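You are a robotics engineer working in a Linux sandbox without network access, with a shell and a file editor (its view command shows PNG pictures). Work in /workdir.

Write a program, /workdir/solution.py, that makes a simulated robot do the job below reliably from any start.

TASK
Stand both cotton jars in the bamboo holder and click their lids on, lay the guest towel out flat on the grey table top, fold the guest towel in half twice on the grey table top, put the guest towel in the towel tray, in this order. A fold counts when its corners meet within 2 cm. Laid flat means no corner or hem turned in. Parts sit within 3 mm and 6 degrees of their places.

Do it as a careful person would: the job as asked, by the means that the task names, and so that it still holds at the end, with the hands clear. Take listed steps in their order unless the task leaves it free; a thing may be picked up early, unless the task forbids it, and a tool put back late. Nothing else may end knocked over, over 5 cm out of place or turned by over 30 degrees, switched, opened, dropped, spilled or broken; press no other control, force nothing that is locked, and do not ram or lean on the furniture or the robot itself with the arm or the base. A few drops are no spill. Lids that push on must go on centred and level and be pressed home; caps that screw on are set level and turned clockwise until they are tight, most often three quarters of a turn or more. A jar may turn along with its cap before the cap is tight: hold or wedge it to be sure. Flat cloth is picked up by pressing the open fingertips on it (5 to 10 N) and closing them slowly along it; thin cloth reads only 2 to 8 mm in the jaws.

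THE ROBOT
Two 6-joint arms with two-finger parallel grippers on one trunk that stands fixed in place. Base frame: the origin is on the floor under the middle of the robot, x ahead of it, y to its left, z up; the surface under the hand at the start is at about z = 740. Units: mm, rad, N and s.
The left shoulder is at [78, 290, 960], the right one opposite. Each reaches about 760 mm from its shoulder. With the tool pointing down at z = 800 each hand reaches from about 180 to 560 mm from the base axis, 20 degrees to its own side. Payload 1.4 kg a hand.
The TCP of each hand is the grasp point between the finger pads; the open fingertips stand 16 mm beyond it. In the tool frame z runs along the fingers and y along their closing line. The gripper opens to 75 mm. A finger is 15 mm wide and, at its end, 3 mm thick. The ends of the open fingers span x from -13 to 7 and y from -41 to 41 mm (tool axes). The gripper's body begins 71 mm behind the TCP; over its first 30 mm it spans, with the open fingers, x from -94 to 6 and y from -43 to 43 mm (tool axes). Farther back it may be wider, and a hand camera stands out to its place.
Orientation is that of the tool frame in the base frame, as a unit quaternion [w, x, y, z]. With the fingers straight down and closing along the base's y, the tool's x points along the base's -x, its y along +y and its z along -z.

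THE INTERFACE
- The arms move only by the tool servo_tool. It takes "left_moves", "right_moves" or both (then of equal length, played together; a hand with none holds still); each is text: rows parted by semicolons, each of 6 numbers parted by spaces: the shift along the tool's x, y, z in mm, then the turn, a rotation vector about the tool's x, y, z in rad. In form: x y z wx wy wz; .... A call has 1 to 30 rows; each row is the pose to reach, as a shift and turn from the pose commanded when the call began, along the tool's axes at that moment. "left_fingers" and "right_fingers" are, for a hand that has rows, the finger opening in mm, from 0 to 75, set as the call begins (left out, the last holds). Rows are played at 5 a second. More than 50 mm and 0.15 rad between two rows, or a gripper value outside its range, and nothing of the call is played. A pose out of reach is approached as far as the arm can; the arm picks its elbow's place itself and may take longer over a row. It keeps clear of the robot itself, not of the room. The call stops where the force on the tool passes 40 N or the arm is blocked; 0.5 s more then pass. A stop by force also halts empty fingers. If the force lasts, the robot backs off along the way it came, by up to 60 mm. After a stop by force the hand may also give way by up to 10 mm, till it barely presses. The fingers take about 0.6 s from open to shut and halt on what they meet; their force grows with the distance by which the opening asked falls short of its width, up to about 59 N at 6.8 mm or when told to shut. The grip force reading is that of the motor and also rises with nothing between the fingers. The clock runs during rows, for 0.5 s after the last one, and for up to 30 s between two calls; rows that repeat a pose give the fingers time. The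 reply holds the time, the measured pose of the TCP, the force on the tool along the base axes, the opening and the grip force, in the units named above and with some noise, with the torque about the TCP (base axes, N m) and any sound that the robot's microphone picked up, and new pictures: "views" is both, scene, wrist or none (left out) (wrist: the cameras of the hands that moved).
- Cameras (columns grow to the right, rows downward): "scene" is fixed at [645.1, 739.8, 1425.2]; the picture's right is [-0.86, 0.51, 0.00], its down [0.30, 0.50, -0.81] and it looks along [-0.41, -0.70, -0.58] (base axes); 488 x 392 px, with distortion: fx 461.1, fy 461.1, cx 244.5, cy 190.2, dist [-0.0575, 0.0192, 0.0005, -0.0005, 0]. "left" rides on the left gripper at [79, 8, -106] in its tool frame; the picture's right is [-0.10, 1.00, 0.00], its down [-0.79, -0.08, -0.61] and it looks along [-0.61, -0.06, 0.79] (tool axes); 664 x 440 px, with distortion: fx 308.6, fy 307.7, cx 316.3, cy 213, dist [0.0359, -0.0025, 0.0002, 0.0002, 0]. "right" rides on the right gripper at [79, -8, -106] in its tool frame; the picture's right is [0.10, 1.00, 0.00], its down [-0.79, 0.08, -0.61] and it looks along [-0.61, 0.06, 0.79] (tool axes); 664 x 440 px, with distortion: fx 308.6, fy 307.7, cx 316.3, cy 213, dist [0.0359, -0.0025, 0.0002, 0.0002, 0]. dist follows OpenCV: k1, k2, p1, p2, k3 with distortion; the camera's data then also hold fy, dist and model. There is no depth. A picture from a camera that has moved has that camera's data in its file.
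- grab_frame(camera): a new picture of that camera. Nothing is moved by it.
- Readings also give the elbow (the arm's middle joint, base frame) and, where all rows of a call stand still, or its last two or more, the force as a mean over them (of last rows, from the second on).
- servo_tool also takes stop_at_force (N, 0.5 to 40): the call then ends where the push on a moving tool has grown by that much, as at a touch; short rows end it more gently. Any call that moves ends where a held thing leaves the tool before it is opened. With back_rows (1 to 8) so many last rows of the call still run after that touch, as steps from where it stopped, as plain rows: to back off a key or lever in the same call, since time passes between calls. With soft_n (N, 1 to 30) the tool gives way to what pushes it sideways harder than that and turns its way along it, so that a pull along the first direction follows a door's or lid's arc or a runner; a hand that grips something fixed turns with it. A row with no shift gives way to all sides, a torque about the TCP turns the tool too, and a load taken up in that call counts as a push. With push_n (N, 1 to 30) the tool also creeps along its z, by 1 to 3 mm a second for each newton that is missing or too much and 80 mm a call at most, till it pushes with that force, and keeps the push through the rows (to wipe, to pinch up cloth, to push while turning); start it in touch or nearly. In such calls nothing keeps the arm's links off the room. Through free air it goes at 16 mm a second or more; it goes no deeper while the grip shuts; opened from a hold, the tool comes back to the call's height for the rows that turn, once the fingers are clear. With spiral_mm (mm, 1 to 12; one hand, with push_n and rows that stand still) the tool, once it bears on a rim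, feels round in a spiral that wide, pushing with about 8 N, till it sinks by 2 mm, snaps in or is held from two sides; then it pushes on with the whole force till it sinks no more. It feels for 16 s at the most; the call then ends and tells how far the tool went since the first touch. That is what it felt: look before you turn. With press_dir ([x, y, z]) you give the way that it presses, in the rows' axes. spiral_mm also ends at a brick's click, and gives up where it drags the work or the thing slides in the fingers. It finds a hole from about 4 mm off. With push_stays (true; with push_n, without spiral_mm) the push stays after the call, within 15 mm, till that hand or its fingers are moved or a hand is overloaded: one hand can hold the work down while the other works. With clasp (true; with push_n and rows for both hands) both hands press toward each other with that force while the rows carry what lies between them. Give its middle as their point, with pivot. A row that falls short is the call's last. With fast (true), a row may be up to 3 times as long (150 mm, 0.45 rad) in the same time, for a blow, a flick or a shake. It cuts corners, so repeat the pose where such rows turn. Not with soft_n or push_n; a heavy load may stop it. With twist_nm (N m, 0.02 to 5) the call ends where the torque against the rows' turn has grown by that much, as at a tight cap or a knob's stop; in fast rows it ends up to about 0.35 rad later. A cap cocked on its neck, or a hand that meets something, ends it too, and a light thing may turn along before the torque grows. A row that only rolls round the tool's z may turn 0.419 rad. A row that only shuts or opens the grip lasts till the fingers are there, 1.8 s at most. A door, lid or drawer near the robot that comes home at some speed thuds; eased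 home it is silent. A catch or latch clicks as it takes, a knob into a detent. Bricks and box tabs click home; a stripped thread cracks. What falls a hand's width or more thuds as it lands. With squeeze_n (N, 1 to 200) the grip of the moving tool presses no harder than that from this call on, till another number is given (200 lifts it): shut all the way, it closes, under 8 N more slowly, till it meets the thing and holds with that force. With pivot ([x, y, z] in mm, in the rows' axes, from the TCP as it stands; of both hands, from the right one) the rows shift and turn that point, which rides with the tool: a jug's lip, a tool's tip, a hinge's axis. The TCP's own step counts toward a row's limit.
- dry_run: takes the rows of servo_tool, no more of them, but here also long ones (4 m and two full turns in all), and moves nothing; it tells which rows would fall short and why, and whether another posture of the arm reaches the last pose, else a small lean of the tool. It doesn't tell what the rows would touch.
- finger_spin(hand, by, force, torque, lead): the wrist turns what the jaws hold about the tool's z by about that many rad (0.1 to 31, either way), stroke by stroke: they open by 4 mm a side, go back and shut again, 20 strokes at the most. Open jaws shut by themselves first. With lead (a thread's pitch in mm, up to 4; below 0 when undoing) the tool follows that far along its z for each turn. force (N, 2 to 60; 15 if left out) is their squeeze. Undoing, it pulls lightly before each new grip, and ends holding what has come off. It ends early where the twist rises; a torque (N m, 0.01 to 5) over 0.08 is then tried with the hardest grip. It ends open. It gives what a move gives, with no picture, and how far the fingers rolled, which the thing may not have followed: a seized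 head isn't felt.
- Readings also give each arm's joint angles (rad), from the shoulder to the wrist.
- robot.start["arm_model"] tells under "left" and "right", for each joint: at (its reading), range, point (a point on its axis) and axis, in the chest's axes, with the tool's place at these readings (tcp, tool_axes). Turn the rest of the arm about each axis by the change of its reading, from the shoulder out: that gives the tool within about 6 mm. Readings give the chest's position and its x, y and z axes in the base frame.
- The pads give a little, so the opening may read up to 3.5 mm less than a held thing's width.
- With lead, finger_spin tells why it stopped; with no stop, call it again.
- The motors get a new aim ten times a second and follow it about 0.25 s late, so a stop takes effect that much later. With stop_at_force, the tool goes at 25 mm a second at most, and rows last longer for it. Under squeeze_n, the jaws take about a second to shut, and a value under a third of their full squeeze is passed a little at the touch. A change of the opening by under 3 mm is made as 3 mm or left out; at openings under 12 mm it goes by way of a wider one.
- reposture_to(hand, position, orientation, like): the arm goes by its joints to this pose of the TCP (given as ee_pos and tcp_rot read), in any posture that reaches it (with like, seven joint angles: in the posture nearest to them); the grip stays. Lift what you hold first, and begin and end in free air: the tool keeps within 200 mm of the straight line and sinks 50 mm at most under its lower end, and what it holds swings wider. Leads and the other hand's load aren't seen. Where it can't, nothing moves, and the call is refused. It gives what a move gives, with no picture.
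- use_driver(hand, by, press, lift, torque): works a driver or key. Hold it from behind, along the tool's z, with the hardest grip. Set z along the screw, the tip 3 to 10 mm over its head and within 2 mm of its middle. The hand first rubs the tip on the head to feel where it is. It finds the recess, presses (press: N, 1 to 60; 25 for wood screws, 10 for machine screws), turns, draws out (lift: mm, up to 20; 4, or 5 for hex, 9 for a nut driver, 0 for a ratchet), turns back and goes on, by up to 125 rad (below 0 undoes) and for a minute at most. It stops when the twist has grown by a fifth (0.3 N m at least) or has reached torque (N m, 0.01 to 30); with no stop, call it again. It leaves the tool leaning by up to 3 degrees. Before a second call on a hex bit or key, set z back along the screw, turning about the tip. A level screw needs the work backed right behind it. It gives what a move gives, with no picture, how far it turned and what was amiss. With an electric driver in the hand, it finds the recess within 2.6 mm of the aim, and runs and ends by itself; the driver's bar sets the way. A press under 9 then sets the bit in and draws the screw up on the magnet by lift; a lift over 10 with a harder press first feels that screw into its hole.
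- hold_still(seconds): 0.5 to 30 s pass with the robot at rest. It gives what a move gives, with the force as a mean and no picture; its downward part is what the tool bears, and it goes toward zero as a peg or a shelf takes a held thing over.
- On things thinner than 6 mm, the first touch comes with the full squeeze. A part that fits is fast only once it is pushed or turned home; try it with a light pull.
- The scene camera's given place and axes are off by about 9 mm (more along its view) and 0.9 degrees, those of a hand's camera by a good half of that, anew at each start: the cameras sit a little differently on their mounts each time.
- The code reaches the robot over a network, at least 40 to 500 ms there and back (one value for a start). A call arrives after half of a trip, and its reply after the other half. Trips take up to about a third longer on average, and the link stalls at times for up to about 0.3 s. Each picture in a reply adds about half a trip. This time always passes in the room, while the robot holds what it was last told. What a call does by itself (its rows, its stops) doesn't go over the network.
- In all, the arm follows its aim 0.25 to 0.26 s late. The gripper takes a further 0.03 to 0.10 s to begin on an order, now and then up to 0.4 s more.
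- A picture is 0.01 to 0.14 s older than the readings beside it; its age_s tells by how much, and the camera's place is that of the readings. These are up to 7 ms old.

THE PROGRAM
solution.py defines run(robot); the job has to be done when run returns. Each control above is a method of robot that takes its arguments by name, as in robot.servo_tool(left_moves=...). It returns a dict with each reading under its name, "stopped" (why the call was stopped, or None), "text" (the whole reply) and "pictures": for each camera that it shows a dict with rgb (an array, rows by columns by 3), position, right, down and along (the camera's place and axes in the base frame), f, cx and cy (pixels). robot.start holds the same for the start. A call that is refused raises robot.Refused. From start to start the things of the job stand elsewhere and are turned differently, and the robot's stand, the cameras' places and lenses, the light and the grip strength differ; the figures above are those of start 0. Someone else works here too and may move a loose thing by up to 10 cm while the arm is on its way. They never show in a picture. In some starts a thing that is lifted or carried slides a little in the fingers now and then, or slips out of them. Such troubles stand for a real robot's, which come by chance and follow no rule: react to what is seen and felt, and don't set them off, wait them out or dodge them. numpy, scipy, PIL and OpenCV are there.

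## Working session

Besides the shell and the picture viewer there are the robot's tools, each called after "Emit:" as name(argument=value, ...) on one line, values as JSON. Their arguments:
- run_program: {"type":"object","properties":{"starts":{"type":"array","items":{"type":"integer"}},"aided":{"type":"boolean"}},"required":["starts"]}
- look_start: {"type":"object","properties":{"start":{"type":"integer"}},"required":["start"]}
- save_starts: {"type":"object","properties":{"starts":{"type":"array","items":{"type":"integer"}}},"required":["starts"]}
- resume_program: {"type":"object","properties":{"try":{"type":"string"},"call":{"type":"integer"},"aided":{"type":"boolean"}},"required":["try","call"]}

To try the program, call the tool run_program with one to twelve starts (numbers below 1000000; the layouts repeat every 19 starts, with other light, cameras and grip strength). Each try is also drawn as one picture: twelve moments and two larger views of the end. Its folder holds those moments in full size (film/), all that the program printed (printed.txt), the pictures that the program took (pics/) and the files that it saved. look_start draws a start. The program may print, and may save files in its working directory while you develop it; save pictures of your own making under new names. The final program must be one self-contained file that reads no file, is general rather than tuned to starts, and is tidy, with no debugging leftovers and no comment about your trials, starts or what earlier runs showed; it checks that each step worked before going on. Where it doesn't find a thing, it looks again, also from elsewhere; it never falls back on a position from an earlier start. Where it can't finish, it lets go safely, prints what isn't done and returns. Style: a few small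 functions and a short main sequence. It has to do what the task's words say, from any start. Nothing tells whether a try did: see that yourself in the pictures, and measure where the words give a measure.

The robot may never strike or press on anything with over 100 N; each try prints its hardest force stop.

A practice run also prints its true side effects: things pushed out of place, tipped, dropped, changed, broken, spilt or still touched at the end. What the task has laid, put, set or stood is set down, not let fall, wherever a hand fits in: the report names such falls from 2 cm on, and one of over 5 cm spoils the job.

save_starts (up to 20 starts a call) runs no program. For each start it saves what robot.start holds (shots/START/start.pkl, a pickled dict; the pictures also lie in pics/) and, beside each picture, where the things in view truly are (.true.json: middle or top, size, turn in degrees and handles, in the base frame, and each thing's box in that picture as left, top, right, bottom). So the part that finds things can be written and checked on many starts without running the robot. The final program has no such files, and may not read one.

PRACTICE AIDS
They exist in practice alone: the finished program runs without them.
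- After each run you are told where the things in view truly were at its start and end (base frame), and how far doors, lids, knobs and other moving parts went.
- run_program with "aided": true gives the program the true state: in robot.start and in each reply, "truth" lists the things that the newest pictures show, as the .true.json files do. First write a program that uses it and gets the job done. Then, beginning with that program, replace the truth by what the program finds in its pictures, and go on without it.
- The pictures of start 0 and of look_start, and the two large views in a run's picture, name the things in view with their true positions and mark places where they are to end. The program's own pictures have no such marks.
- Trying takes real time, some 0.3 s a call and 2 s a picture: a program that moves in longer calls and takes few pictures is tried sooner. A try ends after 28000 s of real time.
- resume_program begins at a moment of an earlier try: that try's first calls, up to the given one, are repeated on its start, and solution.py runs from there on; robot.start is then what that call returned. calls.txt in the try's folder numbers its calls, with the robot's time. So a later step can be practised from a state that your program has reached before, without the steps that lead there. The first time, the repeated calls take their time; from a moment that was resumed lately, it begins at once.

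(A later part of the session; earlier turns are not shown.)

```bash
cd /workdir; wc -l src/*.py; ls dev | head -100; ls runs | tail -30; cat dev/build.sh; cat dev/e30.py
```

```text
   248 src/p1_geometry.py
    87 src/p2_motion.py
   300 src/p3_vision.py
   308 src/p4_scene.py
   342 src/p5_jars.py
   809 src/p6_towel.py
  2094 total
base.py
both.sh
build.sh
cal.py
cal0.py
calls.py
cam.py
collect.py
e1.py
e10.py
e11.py
e12.py
e13.py
e14.py
e15.py
e16.py
e17.py
e18.py
e19.py
e2.py
e20.py
e21.py
e22.py
e23.py
e24.py
e25.py
e3.py
e30.py
e31.py
e32.py
e33.py
e34.py
e35.py
e36.py
e37.py
e38.py
e4.py
e5.py
e6.py
e7.py
e8.py
e9.py
edge.py
errfit.py
fitdims.py
fitset.py
forces.py
gripfit.py
kin0.py
lg.py
lib8.py
logwrap.py
mkstate.py
mock.py
mock2.py
mock3.py
montage.py
p6_old.py
pair.sh
replay.py
showlog.py
snaps.py
stack.py
sum.py
three.sh
tops.py
truepose.py
truepose2.py
tsurvey.py
vw.py
x1.py
x2.py
x3.py
x4.py
x5.py
052_start24
052_start26
052_start27
052_start28
052_start29
052_start30
052_start31
052_start34
052_start35
053_start28
054_start28
055_start28
056_start28
057_start28
058_start28
059_start28
060_start28
061_start28
062_start28
063_start28
064_start28
065_start28
066_start28
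067_start28
068_start28
069_start28
070_start28
071_start28
072_start28
073_start28
#!/bin/bash
# usage: build.sh main.py [resume folder] [calls]
cd /workdir; cat src/p[1-6]_*.py $1 dev/logwrap.py > solution.py
if [ -n "$2" ]; then python3 -c "import sys;sys.path.insert(0,'dev');import lg;lg.link('/workdir/runs/$2')"; echo "RESUME = ('/workdir/runs/$2', $3)" >> solution.py; fi
python3 -c "import solution"

def run(robot):
    global SCENE, BUDGET, AGAIN
    BUDGET, AGAIN = 1750, 1250
    rig = Rig(robot)
    SCENE = scene = Scene(rig)
    scene.survey()
    fill_holder(scene, JARS)
    fill_holder(scene, ("lid",))
    DBG("TOWEL")
    do_towel(scene)
    scene.park(*rig.arms)
```

```bash
cd /workdir; cat src/p1_geometry.py src/p2_motion.py
```

```text
"""Stand two cotton jars in their holder and lid them; flatten, fold and put away a guest towel.

The arms' readings are centimetres and degrees off, so the program first looks round with the hand
cameras and fits the arms' errors together with the places of the things. All poses after that are
true ones: 4 x 4 matrices in the base frame, in millimetres.
"""
import copy
import itertools
from collections import namedtuple
from contextlib import suppress
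from functools import cached_property
from operator import itemgetter

import cv2
import numpy as np
from scipy.ndimage import gaussian_filter1d, map_coordinates, maximum_filter1d
from scipy.spatial.transform import Rotation

TABLE = 740.0
UP = np.array([0.0, 0.0, 1.0])
by_first = itemgetter(0)


class Failed(Exception):
    """A step could not be done."""


# ---------------------------------------------------------------- geometry

def turn(vector):
    return cv2.Rodrigues(np.asarray(vector, float))[0]


def turn_of(rotation):
    sine = (rotation - rotation.T)[[2, 0, 1], [1, 2, 0]] / 2
    if np.trace(rotation) < 0:
        return Rotation.from_matrix(rotation).as_rotvec()
    return sine / np.sinc(np.arctan2(length(sine), (np.trace(rotation) - 1) / 2) / np.pi)


def about_y(angle):
    return turn([0, angle, 0])


def about_z(angle):
    return turn([0, 0, angle])


def frame(place=(0, 0, 0), rotation=None):
    pose = np.eye(4)
    pose[:3, 3] = place
    if rotation is not None:
        pose[:3, :3] = rotation
    return pose


def nudge(twist):
    return frame(twist[:3], turn(twist[3:]))


def twist_of(pose):
    return np.r_[pose[:3, 3], turn_of(pose[:3, :3])]


def inverse(pose):
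    return frame(-pose[:3, 3] @ pose[:3, :3], pose[:3, :3].T)


def carry(pose, points):
    return np.asarray(points, float) @ pose[:3, :3].T + pose[:3, 3]


def shifted(pose, shift):
    return frame(shift) @ pose


def raised(pose, z):
    return shifted(pose, UP * max(0, z - pose[2, 3]))


def between(first, last, share):
    swing = turn(share * turn_of(first[:3, :3].T @ last[:3, :3]))
    return frame(first[:3, 3] + share * (last[:3, 3] - first[:3, 3]), first[:3, :3] @ swing)


def length(vector):
    return np.sqrt(np.einsum("...i,...i", vector, vector))


def unit(vector):
    return vector / (length(vector)[..., None] + 1e-12)


def heading(vector):
    return np.arctan2(vector[1], vector[0])


def toward(angle):
    return np.array([np.cos(angle), np.sin(angle)])


def left_of(vector):
    return np.stack([-vector[..., 1], vector[..., 0]], -1)


def at_height(place, z):
    return np.array([place[0], place[1], z])


def off_segment(points, first, last):
    share = np.clip((points - first) @ (last - first) / (length(last - first) ** 2 + 1e-9), 0, 1)
    return length(points - first - share[..., None] * (last - first))


# ---------------------------------------------------------------- the arms' geometry

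DOWN = np.diag([-1.0, 1.0, -1.0])
LOWEST = np.array([-2.583, -1.536, 0.5, -1.536, 0.035, -2.059])
HIGHEST = np.array([3.019, 2.059, 3.054, 1.536, 3.107, 2.059])
UPPER_ARM, FOREARM, WRIST_DROP = 264.0, np.array([245.0, 0, 60]), 74.0
WRIST_TO_TCP = np.array([44.0, 0, 166.3])
# The arm's errors: six joint offsets, the shift and lean of its foot, the give of four joints.
USUAL_ERRORS = np.r_[np.zeros(10), -0.012, 0, 1e-3, 1.8e-3, 5.5e-3, 0.03]
ERROR_SPREAD = np.r_[0.02, 0.02, 0.02, 0.06, 0.04, 0.06, 12, 7, 6, 0.004, 0.008, 0.002, 5e-4, 1e-3, 2e-3, 0.016]
STIFFNESS = np.array([420.0, 420.0, 280.0, 24.0, 24.0, 24.0])
CAMERA_MOUNT = {"left": frame([79.5, 7.9, -105.7], turn([-0.496, -0.548, 1.602])),
                "right": frame([79.5, -7.9, -105.7], turn([-0.533, -0.484, 1.416]))}


def aimed(bearing, tilt=0.0, spin=0.0):
    """The tool pointing down, leaned out along a bearing by tilt and rolled about its axis by spin."""
    return about_z(bearing) @ about_y(-tilt) @ about_z(spin) @ DOWN


class Arm:
    """One arm: its chain of joints, its fitted errors and its camera's mount."""

    def __init__(self, name):
        self.name = name
        self.side = 1.0 if name == "left" else -1.0
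        self.foot = np.array([60.0, 300.0 * self.side, 960.0])
        self.errors = USUAL_ERRORS.copy()
        self.mount = CAMERA_MOUNT[name]
        self.white = self.reading = self.joints = self.opening = self.force = self.held = self.order = None
        self.calls = 0

    def chain(self, joints):
        """The tool's pose and the places of shoulder, elbow and the two wrist joints, as built."""
        rotation = about_z(-self.side * joints[0])
        places = [self.foot + rotation[:, 0] * 20]
        links = (UP * UPPER_ARM, FOREARM, -UP * WRIST_DROP)
        for angle, link in zip(joints[1:4] - [0, np.pi / 2, np.pi / 2], links):
            rotation = rotation @ about_y(angle)
            places.append(places[-1] + rotation @ link)
        rotation = rotation @ turn([self.side * (joints[4] - np.pi / 2), 0, 0])
        rotation = rotation @ about_z(self.side * joints[5]) @ DOWN
        return frame(places[-1] + rotation @ WRIST_TO_TCP, rotation), np.array(places)

    def solve(self, pose):
        """The joint angles of a pose as built; one out of reach gives a straight elbow."""
        wrist = carry(pose, -WRIST_TO_TCP) - self.foot
        bearing = heading(wrist)
        m = about_z(-bearing) @ pose[:3, :3] @ DOWN
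        pitch, sway = np.arctan2(m[0, 2], m[2, 2]), np.arcsin(np.clip(-m[1, 2], -1, 1))
        out = length(wrist[:2]) - 20 + WRIST_DROP * np.sin(pitch)
        up = wrist[2] + WRIST_DROP * np.cos(pitch)
        fore = length(FOREARM)
        bend = np.arccos(np.clip((out**2 + up**2 - UPPER_ARM**2 - fore**2) / (2 * UPPER_ARM * fore), -1, 1))
        shoulder = np.arctan2(out, up) - np.arctan2(fore * np.sin(bend), UPPER_ARM + fore * np.cos(bend))
        elbow = bend + np.arctan2(FOREARM[2], FOREARM[0])
        return np.array([-self.side * bearing, shoulder, elbow, pitch + np.pi - shoulder - elbow,
                         np.pi / 2 + self.side * sway, self.side * np.arctan2(m[1, 0], m[1, 1])])

    def load(self, joints):
        """The torque of the arm's own weight on its second to fifth joint, in N m."""
        tool, places = self.chain(joints)
        middles = np.vstack([(places[:3] + places[1:]) / 2, places[3] + tool[:3, :3] @ [5, 0, 57]])
        weights = np.array([12.8, 9.8, 4.4, 11.3]) / 1000
        moments = np.array([weights[k:] @ (middles[k:, :2] - places[k, :2]) for k in range(4)])
        out = toward(-self.side * joints[0])
        return np.r_[moments[:3] @ out, self.side * np.cos(joints[1:4].sum()) * moments[3] @ left_of(out)]

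    def truly(self, joints, errors=None, load=None):
        """Where the tool truly is when the motors read these angles."""
        errors = self.errors if errors is None else errors
        give = np.r_[0, errors[12:] * (self.load(joints) if load is None else load), 0]
        stand = frame(self.foot) @ nudge(errors[6:12]) @ frame(-self.foot)
        return stand @ self.chain(joints + errors[:6] + give)[0]

    def to_joints(self, pose):
        """The motor angles that put the tool truly at a pose."""
        stand = frame(self.foot) @ nudge(self.errors[6:12]) @ frame(-self.foot)
        joints = self.solve(inverse(stand) @ pose) - self.errors[:6]
        return joints - np.r_[0, self.errors[12:] * self.load(joints), 0]

    def slack(self, pose):
        """How far, in rad, the joints stay from their ends, and the elbow from straight; below zero: out of reach."""
        joints = self.to_joints(pose)
        return min(((joints - LOWEST) * [1, 1, 0.5, 1, 1, 1]).min(), (HIGHEST - joints).min())

    def pressing(self, pose, force):
        """The pose to aim at so that the soft joints push straight down with a force, the tool resting at a pose."""
        joints = self.to_joints(pose)
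        levers = self.chain(joints)[0][2, 3] - np.array([self.chain(joints + step)[0][2, 3] for step in np.eye(6) / 1000])
        return self.truly(joints + force * levers / STIFFNESS)

    def swing(self, first, last):
        """Poses from one to another with the joints turning evenly, no lower than a straight line."""
        start, end = self.to_joints(first), self.to_joints(last)
        count = rows_between(first, last, ROW_SHIFT)
        path = [self.truly(start + (end - start) * (k + 1) / count) for k in range(count)]
        heights = np.linspace(first[2, 3], last[2, 3], count + 1)[1:]
        return [raised(pose, z) for pose, z in zip(path[:-1], heights)] + [last]

    def bearing(self, place):
        return heading(np.asarray(place)[:2] - self.foot[:2])

    def distance(self, place):
        return length(np.asarray(place)[:2] - self.foot[:2])

    def polar(self, inward, distance, z, tilt=0.0, spin=0.0):
        """A pose by its bearing toward the robot's middle and its distance from the arm's foot."""
        bearing = -self.side * inward
        place = at_height(self.foot[:2] + distance * toward(bearing), z)
        return frame(place, aimed(bearing, tilt, -self.side * spin))

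    def body(self, pose=None):
        """Points along the arm and its hand, at a pose or as they stand."""
        tool, places = self.chain(self.joints if pose is None else self.to_joints(pose))
        line = np.vstack([places, carry(tool, [[-44, 0, -100], [0, 0, -30], [0, 0, -100], [79, 0, -106]])])
        return np.linspace(line[:-1], line[1:], 6).reshape(-1, 3)

    @property
    def pose(self):
        return self.truly(self.joints)

    @property
    def place(self):
        return self.pose[:3, 3]

    @property
    def aim(self):
        """The pose that the arm was last told to take."""
        return self.truly(self.solve(self.order))

    def built(self, pose):
        """What the arm reads when it truly is at a pose."""
        return self.chain(self.to_joints(pose))[0]


# ---------------------------------------------------------------- moving

ROW_SHIFT, ROW_TURN = 45.0, 0.13


def rows_between(first, last, step):
    shift = length(last[:3, 3] - first[:3, 3])
    swing = length(turn_of(first[:3, :3].T @ last[:3, :3]))
    return int(np.ceil(max(1, shift / step, swing / ROW_TURN)))


class Rig:
    """The robot, commanded in true poses."""

    def __init__(self, robot):
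        self.robot, self.heard, self.stopped = robot, "", False
        self.arms = (Arm("left"), Arm("right"))
        self.note(robot.start)
        for arm in self.arms:
            arm.order = arm.reading

    def other(self, arm):
        return self.arms[arm is self.arms[0]]

    def note(self, reply):
        self.reply = reply
        self.heard += str(reply.get("heard", ""))
        for arm in self.arms:
            w, x, y, z = reply[arm.name + "_tcp_rot"]
            arm.reading = frame(reply[arm.name + "_ee_pos"], Rotation.from_quat([x, y, z, w]).as_matrix())
            arm.joints = arm.solve(arm.reading)
            arm.opening = reply[arm.name + "_opening"]
            arm.force = np.array(reply[arm.name + "_ft_force"])

    def send(self, rows, fingers=None, touching=False, **options):
        """Play {arm: [pose from the last order, ...]} in one call; tell whether it stopped early."""
        for arm, poses in rows.items():
            options[arm.name + "_moves"] = "; ".join(" ".join("%.4f" % v for v in twist_of(p)) for p in poses)
            if fingers is not None:
                options[arm.name + "_fingers"] = fingers
        self.note(self.robot.servo_tool(**options))
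        self.stopped = bool(self.reply["stopped"]) or any("out of reach" in key for key in self.reply)
        for arm, poses in rows.items():
            # The standing order is not told: after a stop or a push it is the reading, and near it in free air.
            arm.calls = 1 if self.stopped or "push_n" in options else min(arm.calls + 1, 6)
            arm.order = between(arm.reading, arm.order @ poses[-1], 1 if touching and arm.calls > 1 else 1 - 1 / arm.calls)
        return self.stopped

    def play(self, steps, views=None, **options):
        """Play {arm: [pose, ...]}, a row for each pose."""
        count = len(next(iter(steps.values())))
        for begin in range(0, count, 30):
            if views and begin + 30 >= count:
                options["views"] = views
            if self.send({arm: [inverse(arm.order) @ arm.built(pose) for pose in poses[begin:begin + 30]]
                          for arm, poses in steps.items()}, **options):
                break
        return self.stopped

    def move(self, ways, step=ROW_SHIFT, rest=0, **options):
        """Move in straight lines through {arm: [pose, ...]}, both arms in time, and rest so many rows."""
        steps = {arm: [arm.aim] for arm in ways}
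        for index in range(max(len(way) for way in ways.values())):
            goals = {arm: way[min(index, len(way) - 1)] for arm, way in ways.items()}
            count = max(rows_between(steps[arm][-1], goal, step) for arm, goal in goals.items())
            for arm, goal in goals.items():
                steps[arm] += [between(steps[arm][-1], goal, (k + 1) / count) for k in range(count)]
        return self.play({arm: poses[1:] + poses[-1:] * rest for arm, poses in steps.items()}, **options)

    def stay(self, arms, rows, **options):
        return self.send({arm: [np.eye(4)] * rows for arm in arms}, **options)

    def press(self, arm, force):
        """Push straight down from where the tool rests, slowly up to a force, and ease off again."""
        shares = np.r_[np.linspace(0.1, 1, 10), 1, 1, 0.7, 0.4, 0.15, 0]
        return self.play({arm: [arm.pressing(arm.pose, force * share) for share in shares]})

    def views(self, *arms):
        """Pictures from some hands, once they have come to rest."""
        for _ in range(4):
            before = [arm.place for arm in arms]
            self.stay(arms, 1, views="wrist")
            if max(length(arm.place - place) for arm, place in zip(arms, before)) < 2.5:
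                break
        return [View(arm, self.reply["pictures"][arm.name], self.other(arm).body()) for arm in arms]
```

```bash
cd /workdir; cat src/p3_vision.py
```

```text
# ---------------------------------------------------------------- pictures

# A finger's outline as the hand camera sees it, with the jaws wide open (tool frame).
FINGER = np.array([[6.3, 60, -48.8], [6, 45.1, -12.1], [5.8, 40.2, 16], [4.6, 37.9, 16],
                   [-5.1, 37.6, 15.2], [-17.5, 37.6, 1.4], [-45, 39.3, -30]])


class View:
    """A hand camera's picture, with the reading of its arm."""

    def __init__(self, arm, picture, beside):
        self.arm, self.picture, self.beside = arm, picture, beside
        self.joints, self.opening = arm.joints, arm.opening

    @property
    def camera(self):
        return self.arm.truly(self.joints) @ self.arm.mount

    def pixels(self, points):
        """Where points given in the camera's frame show in the picture."""
        lens = self.picture
        x, y = np.moveaxis(points[..., :2] / np.maximum(points[..., 2:], 1.0), -1, 0)
        r2 = np.minimum(x * x + y * y, 3.0)
        gain = 1 + float(lens["dist"][0]) * r2 + float(lens["dist"][1]) * r2 * r2
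        return np.stack([lens["f"] * x * gain + lens["cx"], lens["fy"] * y * gain + lens["cy"]], -1)

    @cached_property
    def layers(self):
        """Brightness and colour differences, with the table as white."""
        rgb = cv2.GaussianBlur(self.picture["rgb"].astype(np.float32), (0, 0), 0.7) / self.arm.white
        red, green, blue = cv2.split(rgb)
        light = (red + green + blue) / 3
        return {"light": light, "dark": -light, "either": light, "brown": red - blue, "green": 2 * (green - red),
                "tint": cv2.GaussianBlur(2 * (green - red) / (light + 0.05), (0, 0), 1.0)}

    def coloured(self, name):
        light = self.layers["light"] + 0.05
        brown, green = self.layers["brown"] / light, self.layers["green"] / light
        if name == "bamboo":
            return (brown > 0.33) & (-green < 1.04 * brown) & (-green > 0.6 * brown)
        if name == "walnut":
            return (brown > 0.33) & (-green > 1.04 * brown)
        if name == "sage":
            return (green > 0.17) & (green < 0.58) & (brown > -0.36 * green) & (brown < 0)
        if name == "teal":
            return (green > 0.5) & (brown < -0.38 * green) & (brown > -0.9 * green)
        return (light > 0.6) & (abs(brown) < 0.07) & (abs(green) < 0.08)

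    @cached_property
    def clear(self):
        """The pixels that neither this hand nor the other arm covers."""
        covered = np.zeros(self.picture["rgb"].shape[:2], np.uint8)
        to_camera = inverse(self.arm.mount)
        finger = np.vstack([FINGER, [[-45, 39, -70], [6, 62, -75]]]) - [0, (75 - self.opening) / 2, 0]
        for side in (1, -1):
            cv2.fillPoly(covered, [self.pixels(carry(to_camera, finger * [1, side, 1])).astype(np.int32)], 1)
        covered[int(self.pixels(carry(to_camera, [6, 0, -60]))[1]) - 15:] = 1
        for point in carry(inverse(self.camera), self.beside):
            if point[2] > 60 and length(point[:2]) < 1.7 * point[2]:
                radius = 60 * self.picture["f"] * length(point) / point[2] ** 2
                cv2.circle(covered, self.pixels(point).astype(int).tolist(), int(radius), 1, -1)
        clear = cv2.dilate(covered, np.ones((11, 11), np.uint8)) == 0
        clear[:2] = clear[:, :2] = clear[:, -2:] = False
        return clear

    def without(self, things):
        """This view with the pixels left out that some things cover."""
        covered = np.zeros(self.clear.shape, np.uint8)
        for thing in things:
            near = carry(inverse(self.camera) @ thing.pose, drum(JAR_RADIUS + 2, (0, KINDS[thing.kind].height)))
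            if near[:, 2].min() > 30:
                cv2.fillConvexPoly(covered, cv2.convexHull(self.pixels(near).astype(np.int32)), 1)
        view = copy.copy(self)
        view.layers, view.clear = self.layers, self.clear & (covered == 0)
        return view

    def from_above(self, image, grid, z):
        """An image of this view laid on a level plane, and how well each cell is seen (0: not at all)."""
        camera = self.camera.astype(np.float32)
        rays = np.dstack([grid.places, np.full(grid.places.shape[:2], z, np.float32)]) - camera[:3, 3]
        points = rays @ camera[:3, :3]
        where = self.pixels(points).astype(np.float32)
        distance = length(rays)
        seen = cv2.remap(self.clear.astype(np.uint8), where, None, cv2.INTER_NEAREST) > 0
        seen &= (points[..., 2] > 30) & (-rays[..., 2] > 0.4 * distance)
        sharpness = -rays[..., 2] * 400 / distance**2
        return cv2.remap(image.astype(np.float32), where, None, cv2.INTER_LINEAR), seen * sharpness


class Grid:
    """Square cells on the table; rows run along y and columns along x."""

    def __init__(self, centre, reach, cell):
        steps = np.arange(-int(reach / cell), int(reach / cell) + 1) * cell
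        self.cell = cell
        self.places = (np.dstack(np.meshgrid(steps, steps)) + np.asarray(centre)[:2]).astype(np.float32)

    def index(self, places):
        return (np.asarray(places)[..., :2] - self.places[0, 0]) / self.cell

    def read(self, image, places):
        return sample(image, self.index(places))


def sample(image, where):
    return map_coordinates(image, [where[..., 1], where[..., 0]], float, order=1)


def table_white(pictures):
    """The colour that the table has for one camera."""
    rgb = np.vstack([p["rgb"][:170:4, ::4].reshape(-1, 3) for p in pictures]).astype(np.float32)
    light = rgb.mean(1, keepdims=True) + 1
    bright = light[:, 0] > np.percentile(light, 85)
    tint = np.median((rgb / light)[bright], 0)
    alike = (abs(rgb / light - tint).max(1) < 0.025) & (light[:, 0] > 0.7 * light[bright].min())
    return tint * np.median(light[alike])


# ---------------------------------------------------------------- shapes, and fitting them to pictures

def ring(radius, z, x=0.0):
    angles = np.linspace(0, 2 * np.pi, 48, endpoint=False)
    return np.c_[x + radius * np.cos(angles), radius * np.sin(angles), np.full(48, z)]


def slab(long, wide, heights):
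    return np.array(list(itertools.product((-long / 2, long / 2), (-wide / 2, wide / 2), heights)))


def drum(radius, heights):
    return np.vstack([ring(radius, z) for z in heights])


JAR_RADIUS, JAR_HEIGHT = 24.5, 70.0
LID_PLUG, LID_TOP, KNOB_TOP = 6.0, 12.6, 28.0
POCKET_SPACING, POCKET_FLOOR, HOLDER_TOP = 43.0, 8.0, 20.0
JARS = ("green jar", "white jar")

# size: the footprint (one number: round). spot: a colour, its height, the cell to search with, and the
# bands, by distance from the footprint's edge, that have the colour and that lack it. outlines: convex
# bodies, each with the layer that is higher inside it and the pixels by which blur makes it look wider.
Kind = namedtuple("Kind", "size height spot outlines")
KINDS = {
    "holder": Kind((160, 72), HOLDER_TOP, ("bamboo", 10, 5, (-40, -3), (12, 20)),
                   [(slab(160.4, 72.1, (0.6, HOLDER_TOP)), "brown", -0.26)]
                   + [(ring(25.9, 19.8, x), "dark", -0.12) for x in (-POCKET_SPACING, POCKET_SPACING)]),
    "tray": Kind((230, 290), 25, ("walnut", 12, 10, (-50, -6), (14, 34)),
                 [(slab(227, 287.4, (4.8, 26.9)), "brown", -0.26)]),
    "table": Kind((1400, 700), 0, ("grey", 0, 16, (-90, -8), (8, 70)), [(slab(1400.7, 697, (-1.1,)), "light", 0.58)]),
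    "lid": Kind((49,), KNOB_TOP, ("bamboo", 10, 2.5, (-25, -3), (6, 12)),
                [(drum(24.4, (LID_PLUG, LID_TOP)), "brown", -0.26)]),
    "green jar": Kind((49,), JAR_HEIGHT, ("sage", 69, 1.5, (-3, -0.5), (-25, -15)),
                      [(drum(24.3, (1.5, 70.4)), "tint", -0.14)]),
    "white jar": Kind((49,), JAR_HEIGHT, ("ridge", 69.8, 1.5, (-2.5, -0.5), (-7, -4.5)),
                      [(ring(22.4, 69.8), "dark", -0.7), (ring(23.8, 69.8), "light", 0.5),
                       (drum(24.3, (1.5, 70.4)), "either", 0)]),
    "towel": Kind((240,), 60, None, []),
}


def outside(kind, places):
    """How far places, in a thing's own frame, lie outside its footprint."""
    size = np.array(KINDS[kind].size)
    if len(size) == 1:
        return length(places[..., :2]) - size[0] / 2
    beyond = abs(places[..., :2]) - size / 2
    return length(np.maximum(beyond, 0)) + np.minimum(beyond.max(-1), 0)


def evidence(views, colour, grid, z):
    """From -1 to 1: how surely each cell has a colour, over all views that see it; 0 where none does."""
    total, weight = 0.0, 1e-6
    for view in views:
        if colour == "ridge":
            light, seen = view.from_above(view.layers["light"], grid, z)
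            vote = np.clip((light / (cv2.GaussianBlur(light, (0, 0), 2.5) + 0.05) - 0.96) / 0.04, -1, 1)
            vote *= 1 - view.from_above(view.coloured("bamboo"), grid, z)[0]
        else:
            vote, seen = view.from_above(np.where(view.coloured(colour), 1, -0.99), grid, z)
        total, weight = total + vote * seen**2, weight + seen**2
    return (total / weight).astype(np.float32)


def spot(views, kind, centre, reach, foot=TABLE, count=1):
    """The likeliest rough poses of a kind of thing near a place, as (score, pose)."""
    size = KINDS[kind].size
    colour, z, cell, with_colour, without = KINDS[kind].spot
    span = length(size) / 2 + max(without[1], 2)
    grid, stencil = Grid(centre, reach + span, cell), Grid((0, 0), span, cell)
    votes = evidence(views, colour, grid, foot + z)
    yaws = np.arange(0, np.pi, 4 * cell / length(size)) if len(size) == 2 else [0.0]
    scores = []
    for yaw in yaws:
        away = outside(kind, stencil.places @ about_z(yaw)[:2, :2])
        within, around = ((away >= low) & (away <= high) for low, high in (with_colour, without))
        pattern = (within / within.sum() - around / around.sum()) / 2
        scores.append(cv2.filter2D(votes, -1, pattern.astype(np.float32), borderType=cv2.BORDER_CONSTANT))
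    best = np.where(length(grid.places - np.asarray(centre)[:2]) <= reach, np.max(scores, 0), -1)
    found = []
    for _ in range(count):
        at = np.unravel_index(best.argmax(), best.shape)
        yaw = yaws[np.argmax([score[at] for score in scores])]
        found.append((best[at], frame(at_height(grid.places[at], foot), about_z(yaw))))
        best[length(grid.places - grid.places[at]) < 0.9 * min(size)] = -1
    return found


def silhouette(seen, body):
    """Points, three pixels or so apart, on the outline of a convex body, and the outline's direction."""
    near = carry(seen, body)
    if near[:, 2].min() > 30:
        corners = body[cv2.convexHull((near[:, :2] / near[:, 2:]).astype(np.float32), returnPoints=False)[:, 0]]
    else:
        corners = body[cv2.convexHull(body[:, :2].astype(np.float32), clockwise=True, returnPoints=False)[:, 0]]
    return along(corners, np.roll(corners, -1, 0), max(length(near).min() / 100, length(np.ptp(body, axis=0)) / 150))


def along(starts, ends, spacing):
    counts = np.maximum(1, length(ends - starts) / spacing).astype(int)
    shares = np.concatenate([(np.arange(n) + 0.5) / n for n in counts])[:, None]
    starts, ends = np.repeat(starts, counts, 0), np.repeat(ends, counts, 0)
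    return starts + shares * (ends - starts), unit(ends - starts)


def edge_offsets(view, seen, points, directions, layer, blur, reach):
    """For outline points: how they move in the picture with the thing's twist, how far off their
    edges are (nan: none), and which of them are in sight."""
    near = carry(seen, points)
    where = view.pixels(near)
    outward = -left_of(unit(view.pixels(near + 0.01 * directions @ seen[:3, :3].T) - where))
    steps = np.arange(-reach - 1, reach + 1.1, 0.25)
    across = where[:, None] + steps[:, None] * outward[:, None]
    in_sight = (near[:, 2] > 30) & (sample(view.clear, across[:, ::8]).min(1) > 0.99)
    profile = sample(view.layers[layer], across)
    drop = profile[:, :-4] - profile[:, 4:]
    drop = abs(drop) if layer == "either" else drop
    best = drop.argmax(1)
    sharp = (drop.max(1) > 0.025) & (best > 0) & (best < drop.shape[1] - 1)
    depth = np.maximum(near[:, 2:], 30)
    pull = np.c_[outward, -(outward * near[:, :2] / depth).sum(1)] * view.picture["f"] / depth @ seen[:3, :3]
    return np.c_[pull, np.cross(points, pull)], np.where(sharp, steps[2:-2][best] - blur, np.nan), in_sight


Fit = namedtuple("Fit", "seen gain offset shown matched")
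ON_TABLE = np.array([30, 30, 1.0, 0.005, 0.005, 0.3])
ROUGHLY = np.array([30, 30, 15, 0.03, 0.03, 0.3])


def fit_outlines(view, seen, trace, reach, spread):
    """Fit a thing's pose in the camera's frame to the edges along trace(pose).

    The fit tells what the edges say of a further twist (gain @ twist = offset, in units of their
    noise), the share of the outline that is in sight and the share of that with an edge on it.
    """
    guess = seen
    for reach in np.maximum(2, reach * np.array([1, 0.7, 0.4, 0.2, 0.1, 0])):
        parts = [edge_offsets(view, seen, *part, np.round(reach)) for part in trace(seen)]
        gain, offset, in_sight = (np.concatenate(column) for column in zip(*parts))
        used = in_sight & np.isfinite(offset)
        if used.sum() < 12:
            return None
        gain, offset, twist = gain[used], offset[used], np.zeros(6)
        for tolerance in (reach, reach / 2, reach / 4):
            weight = np.sqrt(min(1, 20 / used.sum())) / 0.25 / np.hypot(1, (offset - gain @ twist) / tolerance) ** 2
            twist = np.linalg.lstsq(np.vstack([gain * weight[:, None], np.diag(1 / spread)]),
                                    np.r_[offset * weight, twist_of(inverse(seen) @ guess) / spread])[0]
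        seen, offset = seen @ nudge(twist), offset - gain @ twist
    summary = np.linalg.qr(np.c_[gain, offset] * weight[:, None], "r")[:6]
    return Fit(seen, summary[:, :6], summary[:, 6], in_sight.mean(), (abs(offset) < 0.8).sum() / in_sight.sum())


def fit(view, kind, pose, reach, spread=ON_TABLE):
    """Fit a kind of thing to a view, from a rough pose; a jar in its pocket has its foot hidden."""
    hidden = 11 if kind in JARS and abs(pose[2, 3] - TABLE - POCKET_FLOOR) < 4 else -np.inf

    def trace(seen):
        return [(*silhouette(seen, np.maximum(body, [-np.inf, -np.inf, hidden])), layer, blur)
                for body, layer, blur in KINDS[kind].outlines]

    return fit_outlines(view, inverse(view.camera) @ pose, trace, reach, spread)


def fit_mount(arm, pictures):
    """Find how the camera sits on its hand from the open fingers, which stand still in all pictures."""
    mean = dict(pictures[0], rgb=np.mean([p["rgb"] for p in pictures], 0))
    view = View(arm, mean, [])
    view.clear = np.ones(mean["rgb"].shape[:2], bool)
    built = CAMERA_MOUNT[arm.name]
    fingers = [carry(inverse(built), finger) for finger in (FINGER[::-1], FINGER * [1, -1, 1])]
    points, directions = along(np.vstack([f[:-1] for f in fingers]), np.vstack([f[1:] for f in fingers]), 1.5)
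    shifts = np.array(list(itertools.product(np.arange(-16, 17.0), np.arange(-16, 17.0), np.arange(-15, 16.0, 3))))
    where = view.pixels(points[::3] + shifts[:, None])
    outward = -3 * left_of(unit(view.pixels(points + 0.01 * directions) - view.pixels(points)))[::3]
    contrast = sample(view.layers["dark"], where - outward) - sample(view.layers["dark"], where + outward)
    first = frame(shifts[np.minimum(contrast, 0.4).mean(1).argmax()])
    found = fit_outlines(view, first, lambda _: [(points, directions, "dark", 0)], 6, np.r_[[4.0] * 3, [0.006] * 3])
    if found:
        arm.mount = built @ inverse(found.seen)
```

```bash
cd /workdir; cat src/p4_scene.py
```

```text
# ---------------------------------------------------------------- the things on the table

class Thing:
    """A thing of some kind; its pose has the origin in the middle of its foot. Its seat is its pocket's number."""

    def __init__(self, kind, pose):
        self.kind, self.pose, self.seat = kind, pose, None

    @property
    def place(self):
        return self.pose[:3, 3]


Sighting = namedtuple("Sighting", "arm joints thing fit")
SIGHTING_NOISE = np.array([0.4, 0.4, 0.4, 0.0015, 0.0015, 0.0015])


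def adjust(arms, sightings, rounds=8):
    """Fit the arms' errors and the things' places to all sightings; tell each sighting's misfit."""
    things = list(dict.fromkeys(s.thing for s in sightings))
    postures = {id(s.joints): (s.arm, s.joints, s.arm.load(s.joints)) for s in sightings}
    whiten = np.array([np.linalg.inv(np.linalg.cholesky(np.eye(6) + s.fit.gain * SIGHTING_NOISE**2 @ s.fit.gain.T))
                       for s in sightings])
    count = len(USUAL_ERRORS)
    scale = np.r_[ERROR_SPREAD, 100, 100, 1]
    columns = np.array([np.r_[count * arms.index(s.arm) + np.arange(count),
                              2 * count + 3 * things.index(s.thing) + np.arange(3)] for s in sightings])

    def slide(step):
        return nudge([step[0], step[1], 0, 0, 0, step[2]])

    def misfits(change):
        cameras = {key: inverse(arm.truly(joints, arm.errors + change[:count], load) @ arm.mount)
                   for key, (arm, joints, load) in postures.items()}
        moved = slide(change[count:])
        twists = [twist_of(inverse(s.fit.seen) @ cameras[id(s.joints)] @ s.thing.pose @ moved) for s in sightings]
        raw = [s.fit.gain @ twist - s.fit.offset for s, twist in zip(sightings, twists)]
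        return np.einsum("nij,nj->ni", whiten, raw)

    for _ in range(rounds):
        misfit = misfits(0 * scale)
        slopes = np.stack([(misfits(1e-4 * change) - misfit) / 1e-4 for change in np.diag(scale)], -1)
        weight = 1 / np.hypot(1, length(misfit) / max(4, 2 * np.median(length(misfit))))
        design = np.zeros((len(sightings), 6, 2 * count + 3 * len(things)))
        np.put_along_axis(design, columns[:, None].repeat(6, 1), slopes * weight[:, None, None], 2)
        design = design.reshape(-1, design.shape[2])
        drift = np.r_[np.ravel([(arm.errors - USUAL_ERRORS) / ERROR_SPREAD for arm in arms]), [0] * 3 * len(things)]
        step = -np.linalg.solve(design.T @ design + np.eye(len(drift)),
                                design.T @ (misfit * weight[:, None]).ravel() + drift)
        for arm, change in zip(arms, step[:2 * count].reshape(2, -1)):
            arm.errors = arm.errors + change * ERROR_SPREAD
        for thing, change in zip(things, step[2 * count:].reshape(-1, 3)):
            thing.pose = thing.pose @ slide(change * scale[count:] * [1, 1, len(KINDS[thing.kind].size) - 1])
    return length(misfits(0 * scale))


def convincing(found, shown=0.6, matched=0.6):
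    return found is not None and found.shown >= shown and found.matched >= matched


def first_sightings(views, kind):
    """Sightings of a thing that there is one of, each view on its own, before the arms are fitted."""
    finds = []
    for view in views:
        score, pose = spot([view], kind, view.arm.foot, 800)[0]
        found = fit(view, kind, pose, 10, ROUGHLY) if score > 0.45 else None
        if convincing(found):
            finds.append((view, pose, found))
    if not finds:
        return []
    middle = min((pose for _, pose, _ in finds), key=lambda p: sum(length(p - q)[:2].sum() for _, q, _ in finds))
    thing, sightings = Thing(kind, middle), []
    for view, pose, found in finds:
        if pose[:3, 0] @ middle[:3, 0] < 0:
            found = fit(view, kind, pose @ frame(rotation=about_z(np.pi)), 10, ROUGHLY)
        if found and length(pose[:2, 3] - middle[:2, 3]) < 130 and abs(pose[:3, 0] @ middle[:3, 0]) > 0.9:
            sightings.append(Sighting(view.arm, view.joints, thing, found))
    return sightings


# Where the hands look from at first: degrees inward, distance, height, degrees of tilt and of spin.
SURVEY = [(-70, 200, 985, -5, 0), (-30, 190, 975, -10, 0), (-15, 330, 1120, 35, 100), (0, 190, 975, -10, 0),
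          (10, 330, 990, 5, 0), (15, 300, 920, 10, 35), (25, 330, 1120, 35, -100), (38, 330, 1000, 5, 0),
          (48, 210, 975, -10, 0)]
NEEDED = {"table": 1, "holder": 1, "tray": 1, "lid": 2, "green jar": 1, "white jar": 1}


def hand_points(opening):
    """Points on the fingers, the gripper's body and the camera, in the tool's frame."""
    finger = np.vstack([FINGER, [[-20, 45, -12], [6, 62, -72], [-45, 55, -72]]]) - [0, (75 - opening) / 2, 0]
    finger = np.vstack([finger, (finger + np.roll(finger, 1, 0)) / 2])
    body = np.array(list(itertools.product((-94, -60, -27, 6), (-43, 0, 43), (-71, -105, -150))))
    camera = np.array(list(itertools.product((40, 65, 93), (-22, 22), (-96, -125))))
    return np.vstack([finger, finger * [1, -1, 1], body, camera])


class Scene:
    """What is known of the things on the table, and moves that keep clear of them."""

    def __init__(self, rig):
        self.rig, self.things, self.sightings, self.barred = rig, [], [], []

    def all(self, *kinds):
        return [thing for thing in self.things if thing.kind in kinds]

    def one(self, kind):
        return self.all(kind)[0]

    def inside_table(self, places):
        return -outside("table", carry(inverse(self.one("table").pose), np.insert(places[..., :2], 2, 0, -1)))

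    def stand_gap(self, points):
        """The least distance of some points from the robot's platform and from the feet of its arms."""
        gaps = [(abs(points - [50, 0, 828]) - [118, 437, 33]).max(1)]
        gaps += [np.maximum(length((points - arm.foot)[:, :2]) - 66, abs(points[:, 2] - 930) - 80) for arm in self.rig.arms]
        return np.min(gaps)

    def gap(self, points, ignore=()):
        """The least distance of some points from the things and from the robot's stand."""
        gaps = [self.stand_gap(points)]
        for thing in self.things:
            if thing.kind != "table" and thing not in ignore:
                local = carry(inverse(thing.pose), points)
                gaps.append(np.maximum(outside(thing.kind, local), local[:, 2] - KINDS[thing.kind].height).min())
        return min(gaps)

    def room(self, arm, pose, opening=None, ignore=()):
        """The least distance of a hand, and of what it holds, from anything.

        The robot keeps its own distance from its stand, and goes by its readings for that.
        """
        points = hand_points(arm.opening if opening is None else opening)
        as_read = self.stand_gap(carry(arm.built(pose), points)) - 2
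        if arm.held:
            points = np.vstack([points, carry(arm.held.pose, drum(JAR_RADIUS, (0, 20))[::4])])
        points = carry(pose, points)
        return min(as_read, self.gap(points, ignore), points[:, 2].min() - TABLE)

    def way(self, arm, goal, room=12):
        """The lowest way to a pose that has room, or else the one with most room: up, across and down."""
        start, best = arm.aim, (-np.inf, None)
        room = min(room, max(12, min(self.room(arm, start), self.room(arm, goal)) - 5))
        for level in np.arange(min(start[2, 3], goal[2, 3]), max(start[2, 3], goal[2, 3], 980) + 12, 12):
            across = [raised(start, level)] + arm.swing(raised(start, level), raised(goal, level))
            halves = [between(a, b, 0.5) for a, b in zip(across, across[1:])]
            least = min(min(self.room(arm, pose), 1000 * arm.slack(pose)) for pose in across[1:-1] + halves)
            if least >= room:
                return across + [goal]
            best = max(best, (least, across), key=by_first)
        return best[1] + [goal]

    def go(self, goals, room=12, **options):
        return self.rig.move({arm: self.way(arm, goal, room) for arm, goal in goals.items()}, **options)

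    def look(self, goals, room=40, **options):
        self.go(goals, room, rest=1, **options)
        return self.rig.views(*goals)

    def park(self, *arms):
        goals = {arm: arm.polar(-0.3, 240, 980) for arm in arms}
        goals = {arm: goal for arm, goal in goals.items() if length(arm.place - goal[:3, 3]) > 30}
        if goals:
            self.go(goals, room=40)

    def viewpoint(self, arm, place, distance, swerve=0.0):
        """The steepest pose from which a hand's camera sees a place well clear of the fingers."""
        ahead = arm.mount[:3, 3] + distance * np.array([-0.29, 0, 0.957])
        for tilt, closer in itertools.product(np.radians(np.arange(-15, 55, 5)), (1, 0.87)):
            rotation = aimed(arm.bearing(place) + swerve, tilt)
            pose = frame(place - rotation @ (ahead * [1, 1, closer]), rotation)
            if arm.slack(pose) > 0.06 and self.room(arm, pose, 75) > 25 and pose[2, 3] > TABLE + 125:
                return pose
        return None

    def sight(self, views, reach):
        """Fit each thing in each view, from where it is thought to be."""
        sightings = []
        for view, thing in itertools.product(views, [thing for thing in self.all(*NEEDED) if thing.seat is None]):
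            bare = view.without(self.all(*JARS)) if thing.kind == "holder" else view
            found = fit(bare, thing.kind, thing.pose, reach, ROUGHLY)
            if convincing(found, 0.45 if len(KINDS[thing.kind].size) == 1 else 0.05, 0.5):
                sightings.append(Sighting(view.arm, view.joints, thing, found))
        return sightings

    def discover(self, views, kind):
        """Add the things of a kind that are still missing and that the views bear out."""
        for score, pose in spot(views, kind, (350, 0), 720, count=5):
            thing = Thing(kind, pose)
            if len(self.all(kind)) == NEEDED[kind] or score < (0.2 if kind == "table" else 0.4):
                break
            if kind == "table" or (self.inside_table(thing.place) > 0 and self.gap(thing.place[None], self.all("towel")) > 10
                                   and any(convincing(fit(v, kind, pose, 6, ROUGHLY), 0.35) for v in views)):
                self.things.append(thing)

    def missing(self):
        return [kind for kind, count in NEEDED.items() if len(self.all(kind)) < count]

    def learn(self, views, reach):
        """Look for what is missing, and fit arms and things to the views anew."""
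        for kind in self.missing():
            self.discover(views, kind)
        self.sightings = self.sight(views, reach)
        adjust(self.rig.arms, self.sightings, 5)

    def least_seen(self, views):
        """The place on the table, within an arm's reach, of which the views show least."""
        grid = Grid((350, 0), 720, 20)
        seen = np.max([view.from_above(view.clear, grid, TABLE + 50)[1] for view in views], 0)
        near = np.min([length(grid.places - arm.foot[:2]) for arm in self.rig.arms], 0) < 700
        lack = cv2.blur(near * (self.inside_table(grid.places) > 20) * np.maximum(0, 0.6 - seen), (7, 7))
        return at_height(grid.places[np.unravel_index(lack.argmax(), lack.shape)], TABLE + 30)

    def survey(self):
        """Look round, find the things and fit the arms' errors to them, from coarse to fine."""
        arms, views = self.rig.arms, []
        for posts in zip(SURVEY[::-1], SURVEY):
            views += self.look({arm: arm.polar(np.radians(p[0]), p[1], p[2], *np.radians(p[3:]))
                                for arm, p in zip(arms, posts)})
        self.calibrate(views)
        grid = Grid((350, 0), 500, 10)
        heap = cv2.blur(evidence(views, "teal", grid, TABLE + 15), (17, 17)) - length(grid.places) / 2000
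        self.things.append(Thing("towel", frame(at_height(grid.places.reshape(-1, 2)[heap.argmax()], TABLE))))
        for _ in range(6):
            if not self.missing():
                return
            place = self.least_seen(views)
            arm = min(arms, key=lambda arm: arm.distance(place))
            pose = self.viewpoint(arm, place, 380)
            if pose is not None:
                self.park(self.rig.other(arm))
                views += self.look({arm: pose})
                self.learn(views, 5)
        if self.missing():
            raise Failed("found no " + " and no ".join(self.missing()))

    def calibrate(self, views):
        arms = self.rig.arms
        for arm in arms:
            pictures = [view.picture for view in views if view.arm is arm]
            arm.white = table_white(pictures)
            fit_mount(arm, pictures)
        rough = first_sightings(views, "holder") + first_sightings(views, "tray")
        if rough:
            adjust(arms, rough)
        self.discover(views, "table")
        if not self.things:
            raise Failed("found no table")
        for reach in (35, 15):
            adjust(arms, rough + self.sight(views, reach), 5)
        for reach in (8, 4):
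            self.learn(views, reach)

    def moved(self, thing, pose):
        """Note a thing's new pose, with what stands on it; the sightings made so far keep the old ones."""
        change = pose @ inverse(thing.pose)
        riders = [other for other in self.things if other.place[2] > thing.place[2] + 1
                  and outside(thing.kind, carry(inverse(thing.pose), other.place)) < 0]
        for one in [thing] + riders:
            before = copy.copy(one)
            self.sightings = [s._replace(thing=before) if s.thing is one else s for s in self.sightings]
            one.pose = change @ one.pose

    def measure(self, view, thing, shown=0.2):
        """A thing's pose as one view shows it, if it is about where it was."""
        bare = view.without(self.all(*JARS)) if thing.kind == "holder" else view
        found = fit(bare, thing.kind, thing.pose, 8)
        if not convincing(found, shown, {"white jar": 0.38, "green jar": 0.45}.get(thing.kind, 0.6)):
            return None
        pose = view.camera @ found.seen
        yaw = heading(pose[:, 0]) * (len(KINDS[thing.kind].size) - 1)
        return frame(at_height(pose[:2, 3], thing.place[2]), about_z(yaw))

    def refind(self, view, thing, near=None):
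        """Measure a thing anew, also if someone has moved it; tell how far off it was (None: not found)."""
        before = thing.place
        pose = self.measure(view, thing)
        if pose is None:
            others = [other.place for other in self.all(thing.kind) if other is not thing]
            for score, guess in spot([view], thing.kind, before if near is None else near, 150, before[2], count=2):
                if pose is None and score > 0.3 and all(length(guess[:2, 3] - p[:2]) > 25 for p in others):
                    if guess[:3, 0] @ thing.pose[:3, 0] < 0:
                        guess = guess @ frame(rotation=about_z(np.pi))
                    pose = self.measure(view, Thing(thing.kind, guess), 0.4)
        if pose is None:
            return None
        if length(twist_of(inverse(thing.pose) @ pose) * [1, 1, 1, 0, 0, 80 * (thing.kind == "holder")]) > 4:
            self.moved(thing, pose)
        self.sightings += self.sight([view], 5)
        adjust(self.rig.arms, self.sightings, 2)
        pose = self.measure(view, thing)
        thing.pose = thing.pose if pose is None else pose
        return length(thing.place - before)

    def search(self, thing, also=()):
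        """Look for a thing from above, where it was and at other places, from one side after the other."""
        for swerve, place in itertools.product((0, 0.7, -0.7), [thing.place, *also]):
            place = at_height(place, thing.place[2] + KINDS[thing.kind].height / 2)
            for arm in sorted(self.rig.arms, key=lambda arm: (arm.held is not None, arm.distance(place))):
                pose = self.viewpoint(arm, place, 360, swerve)
                if pose is not None:
                    self.park(self.rig.other(arm))
                    view = self.look({arm: pose})[0]
                    if self.refind(view, thing, place) is not None:
                        return view
                    break
        raise Failed("the %s is not to be found" % thing.kind)
```

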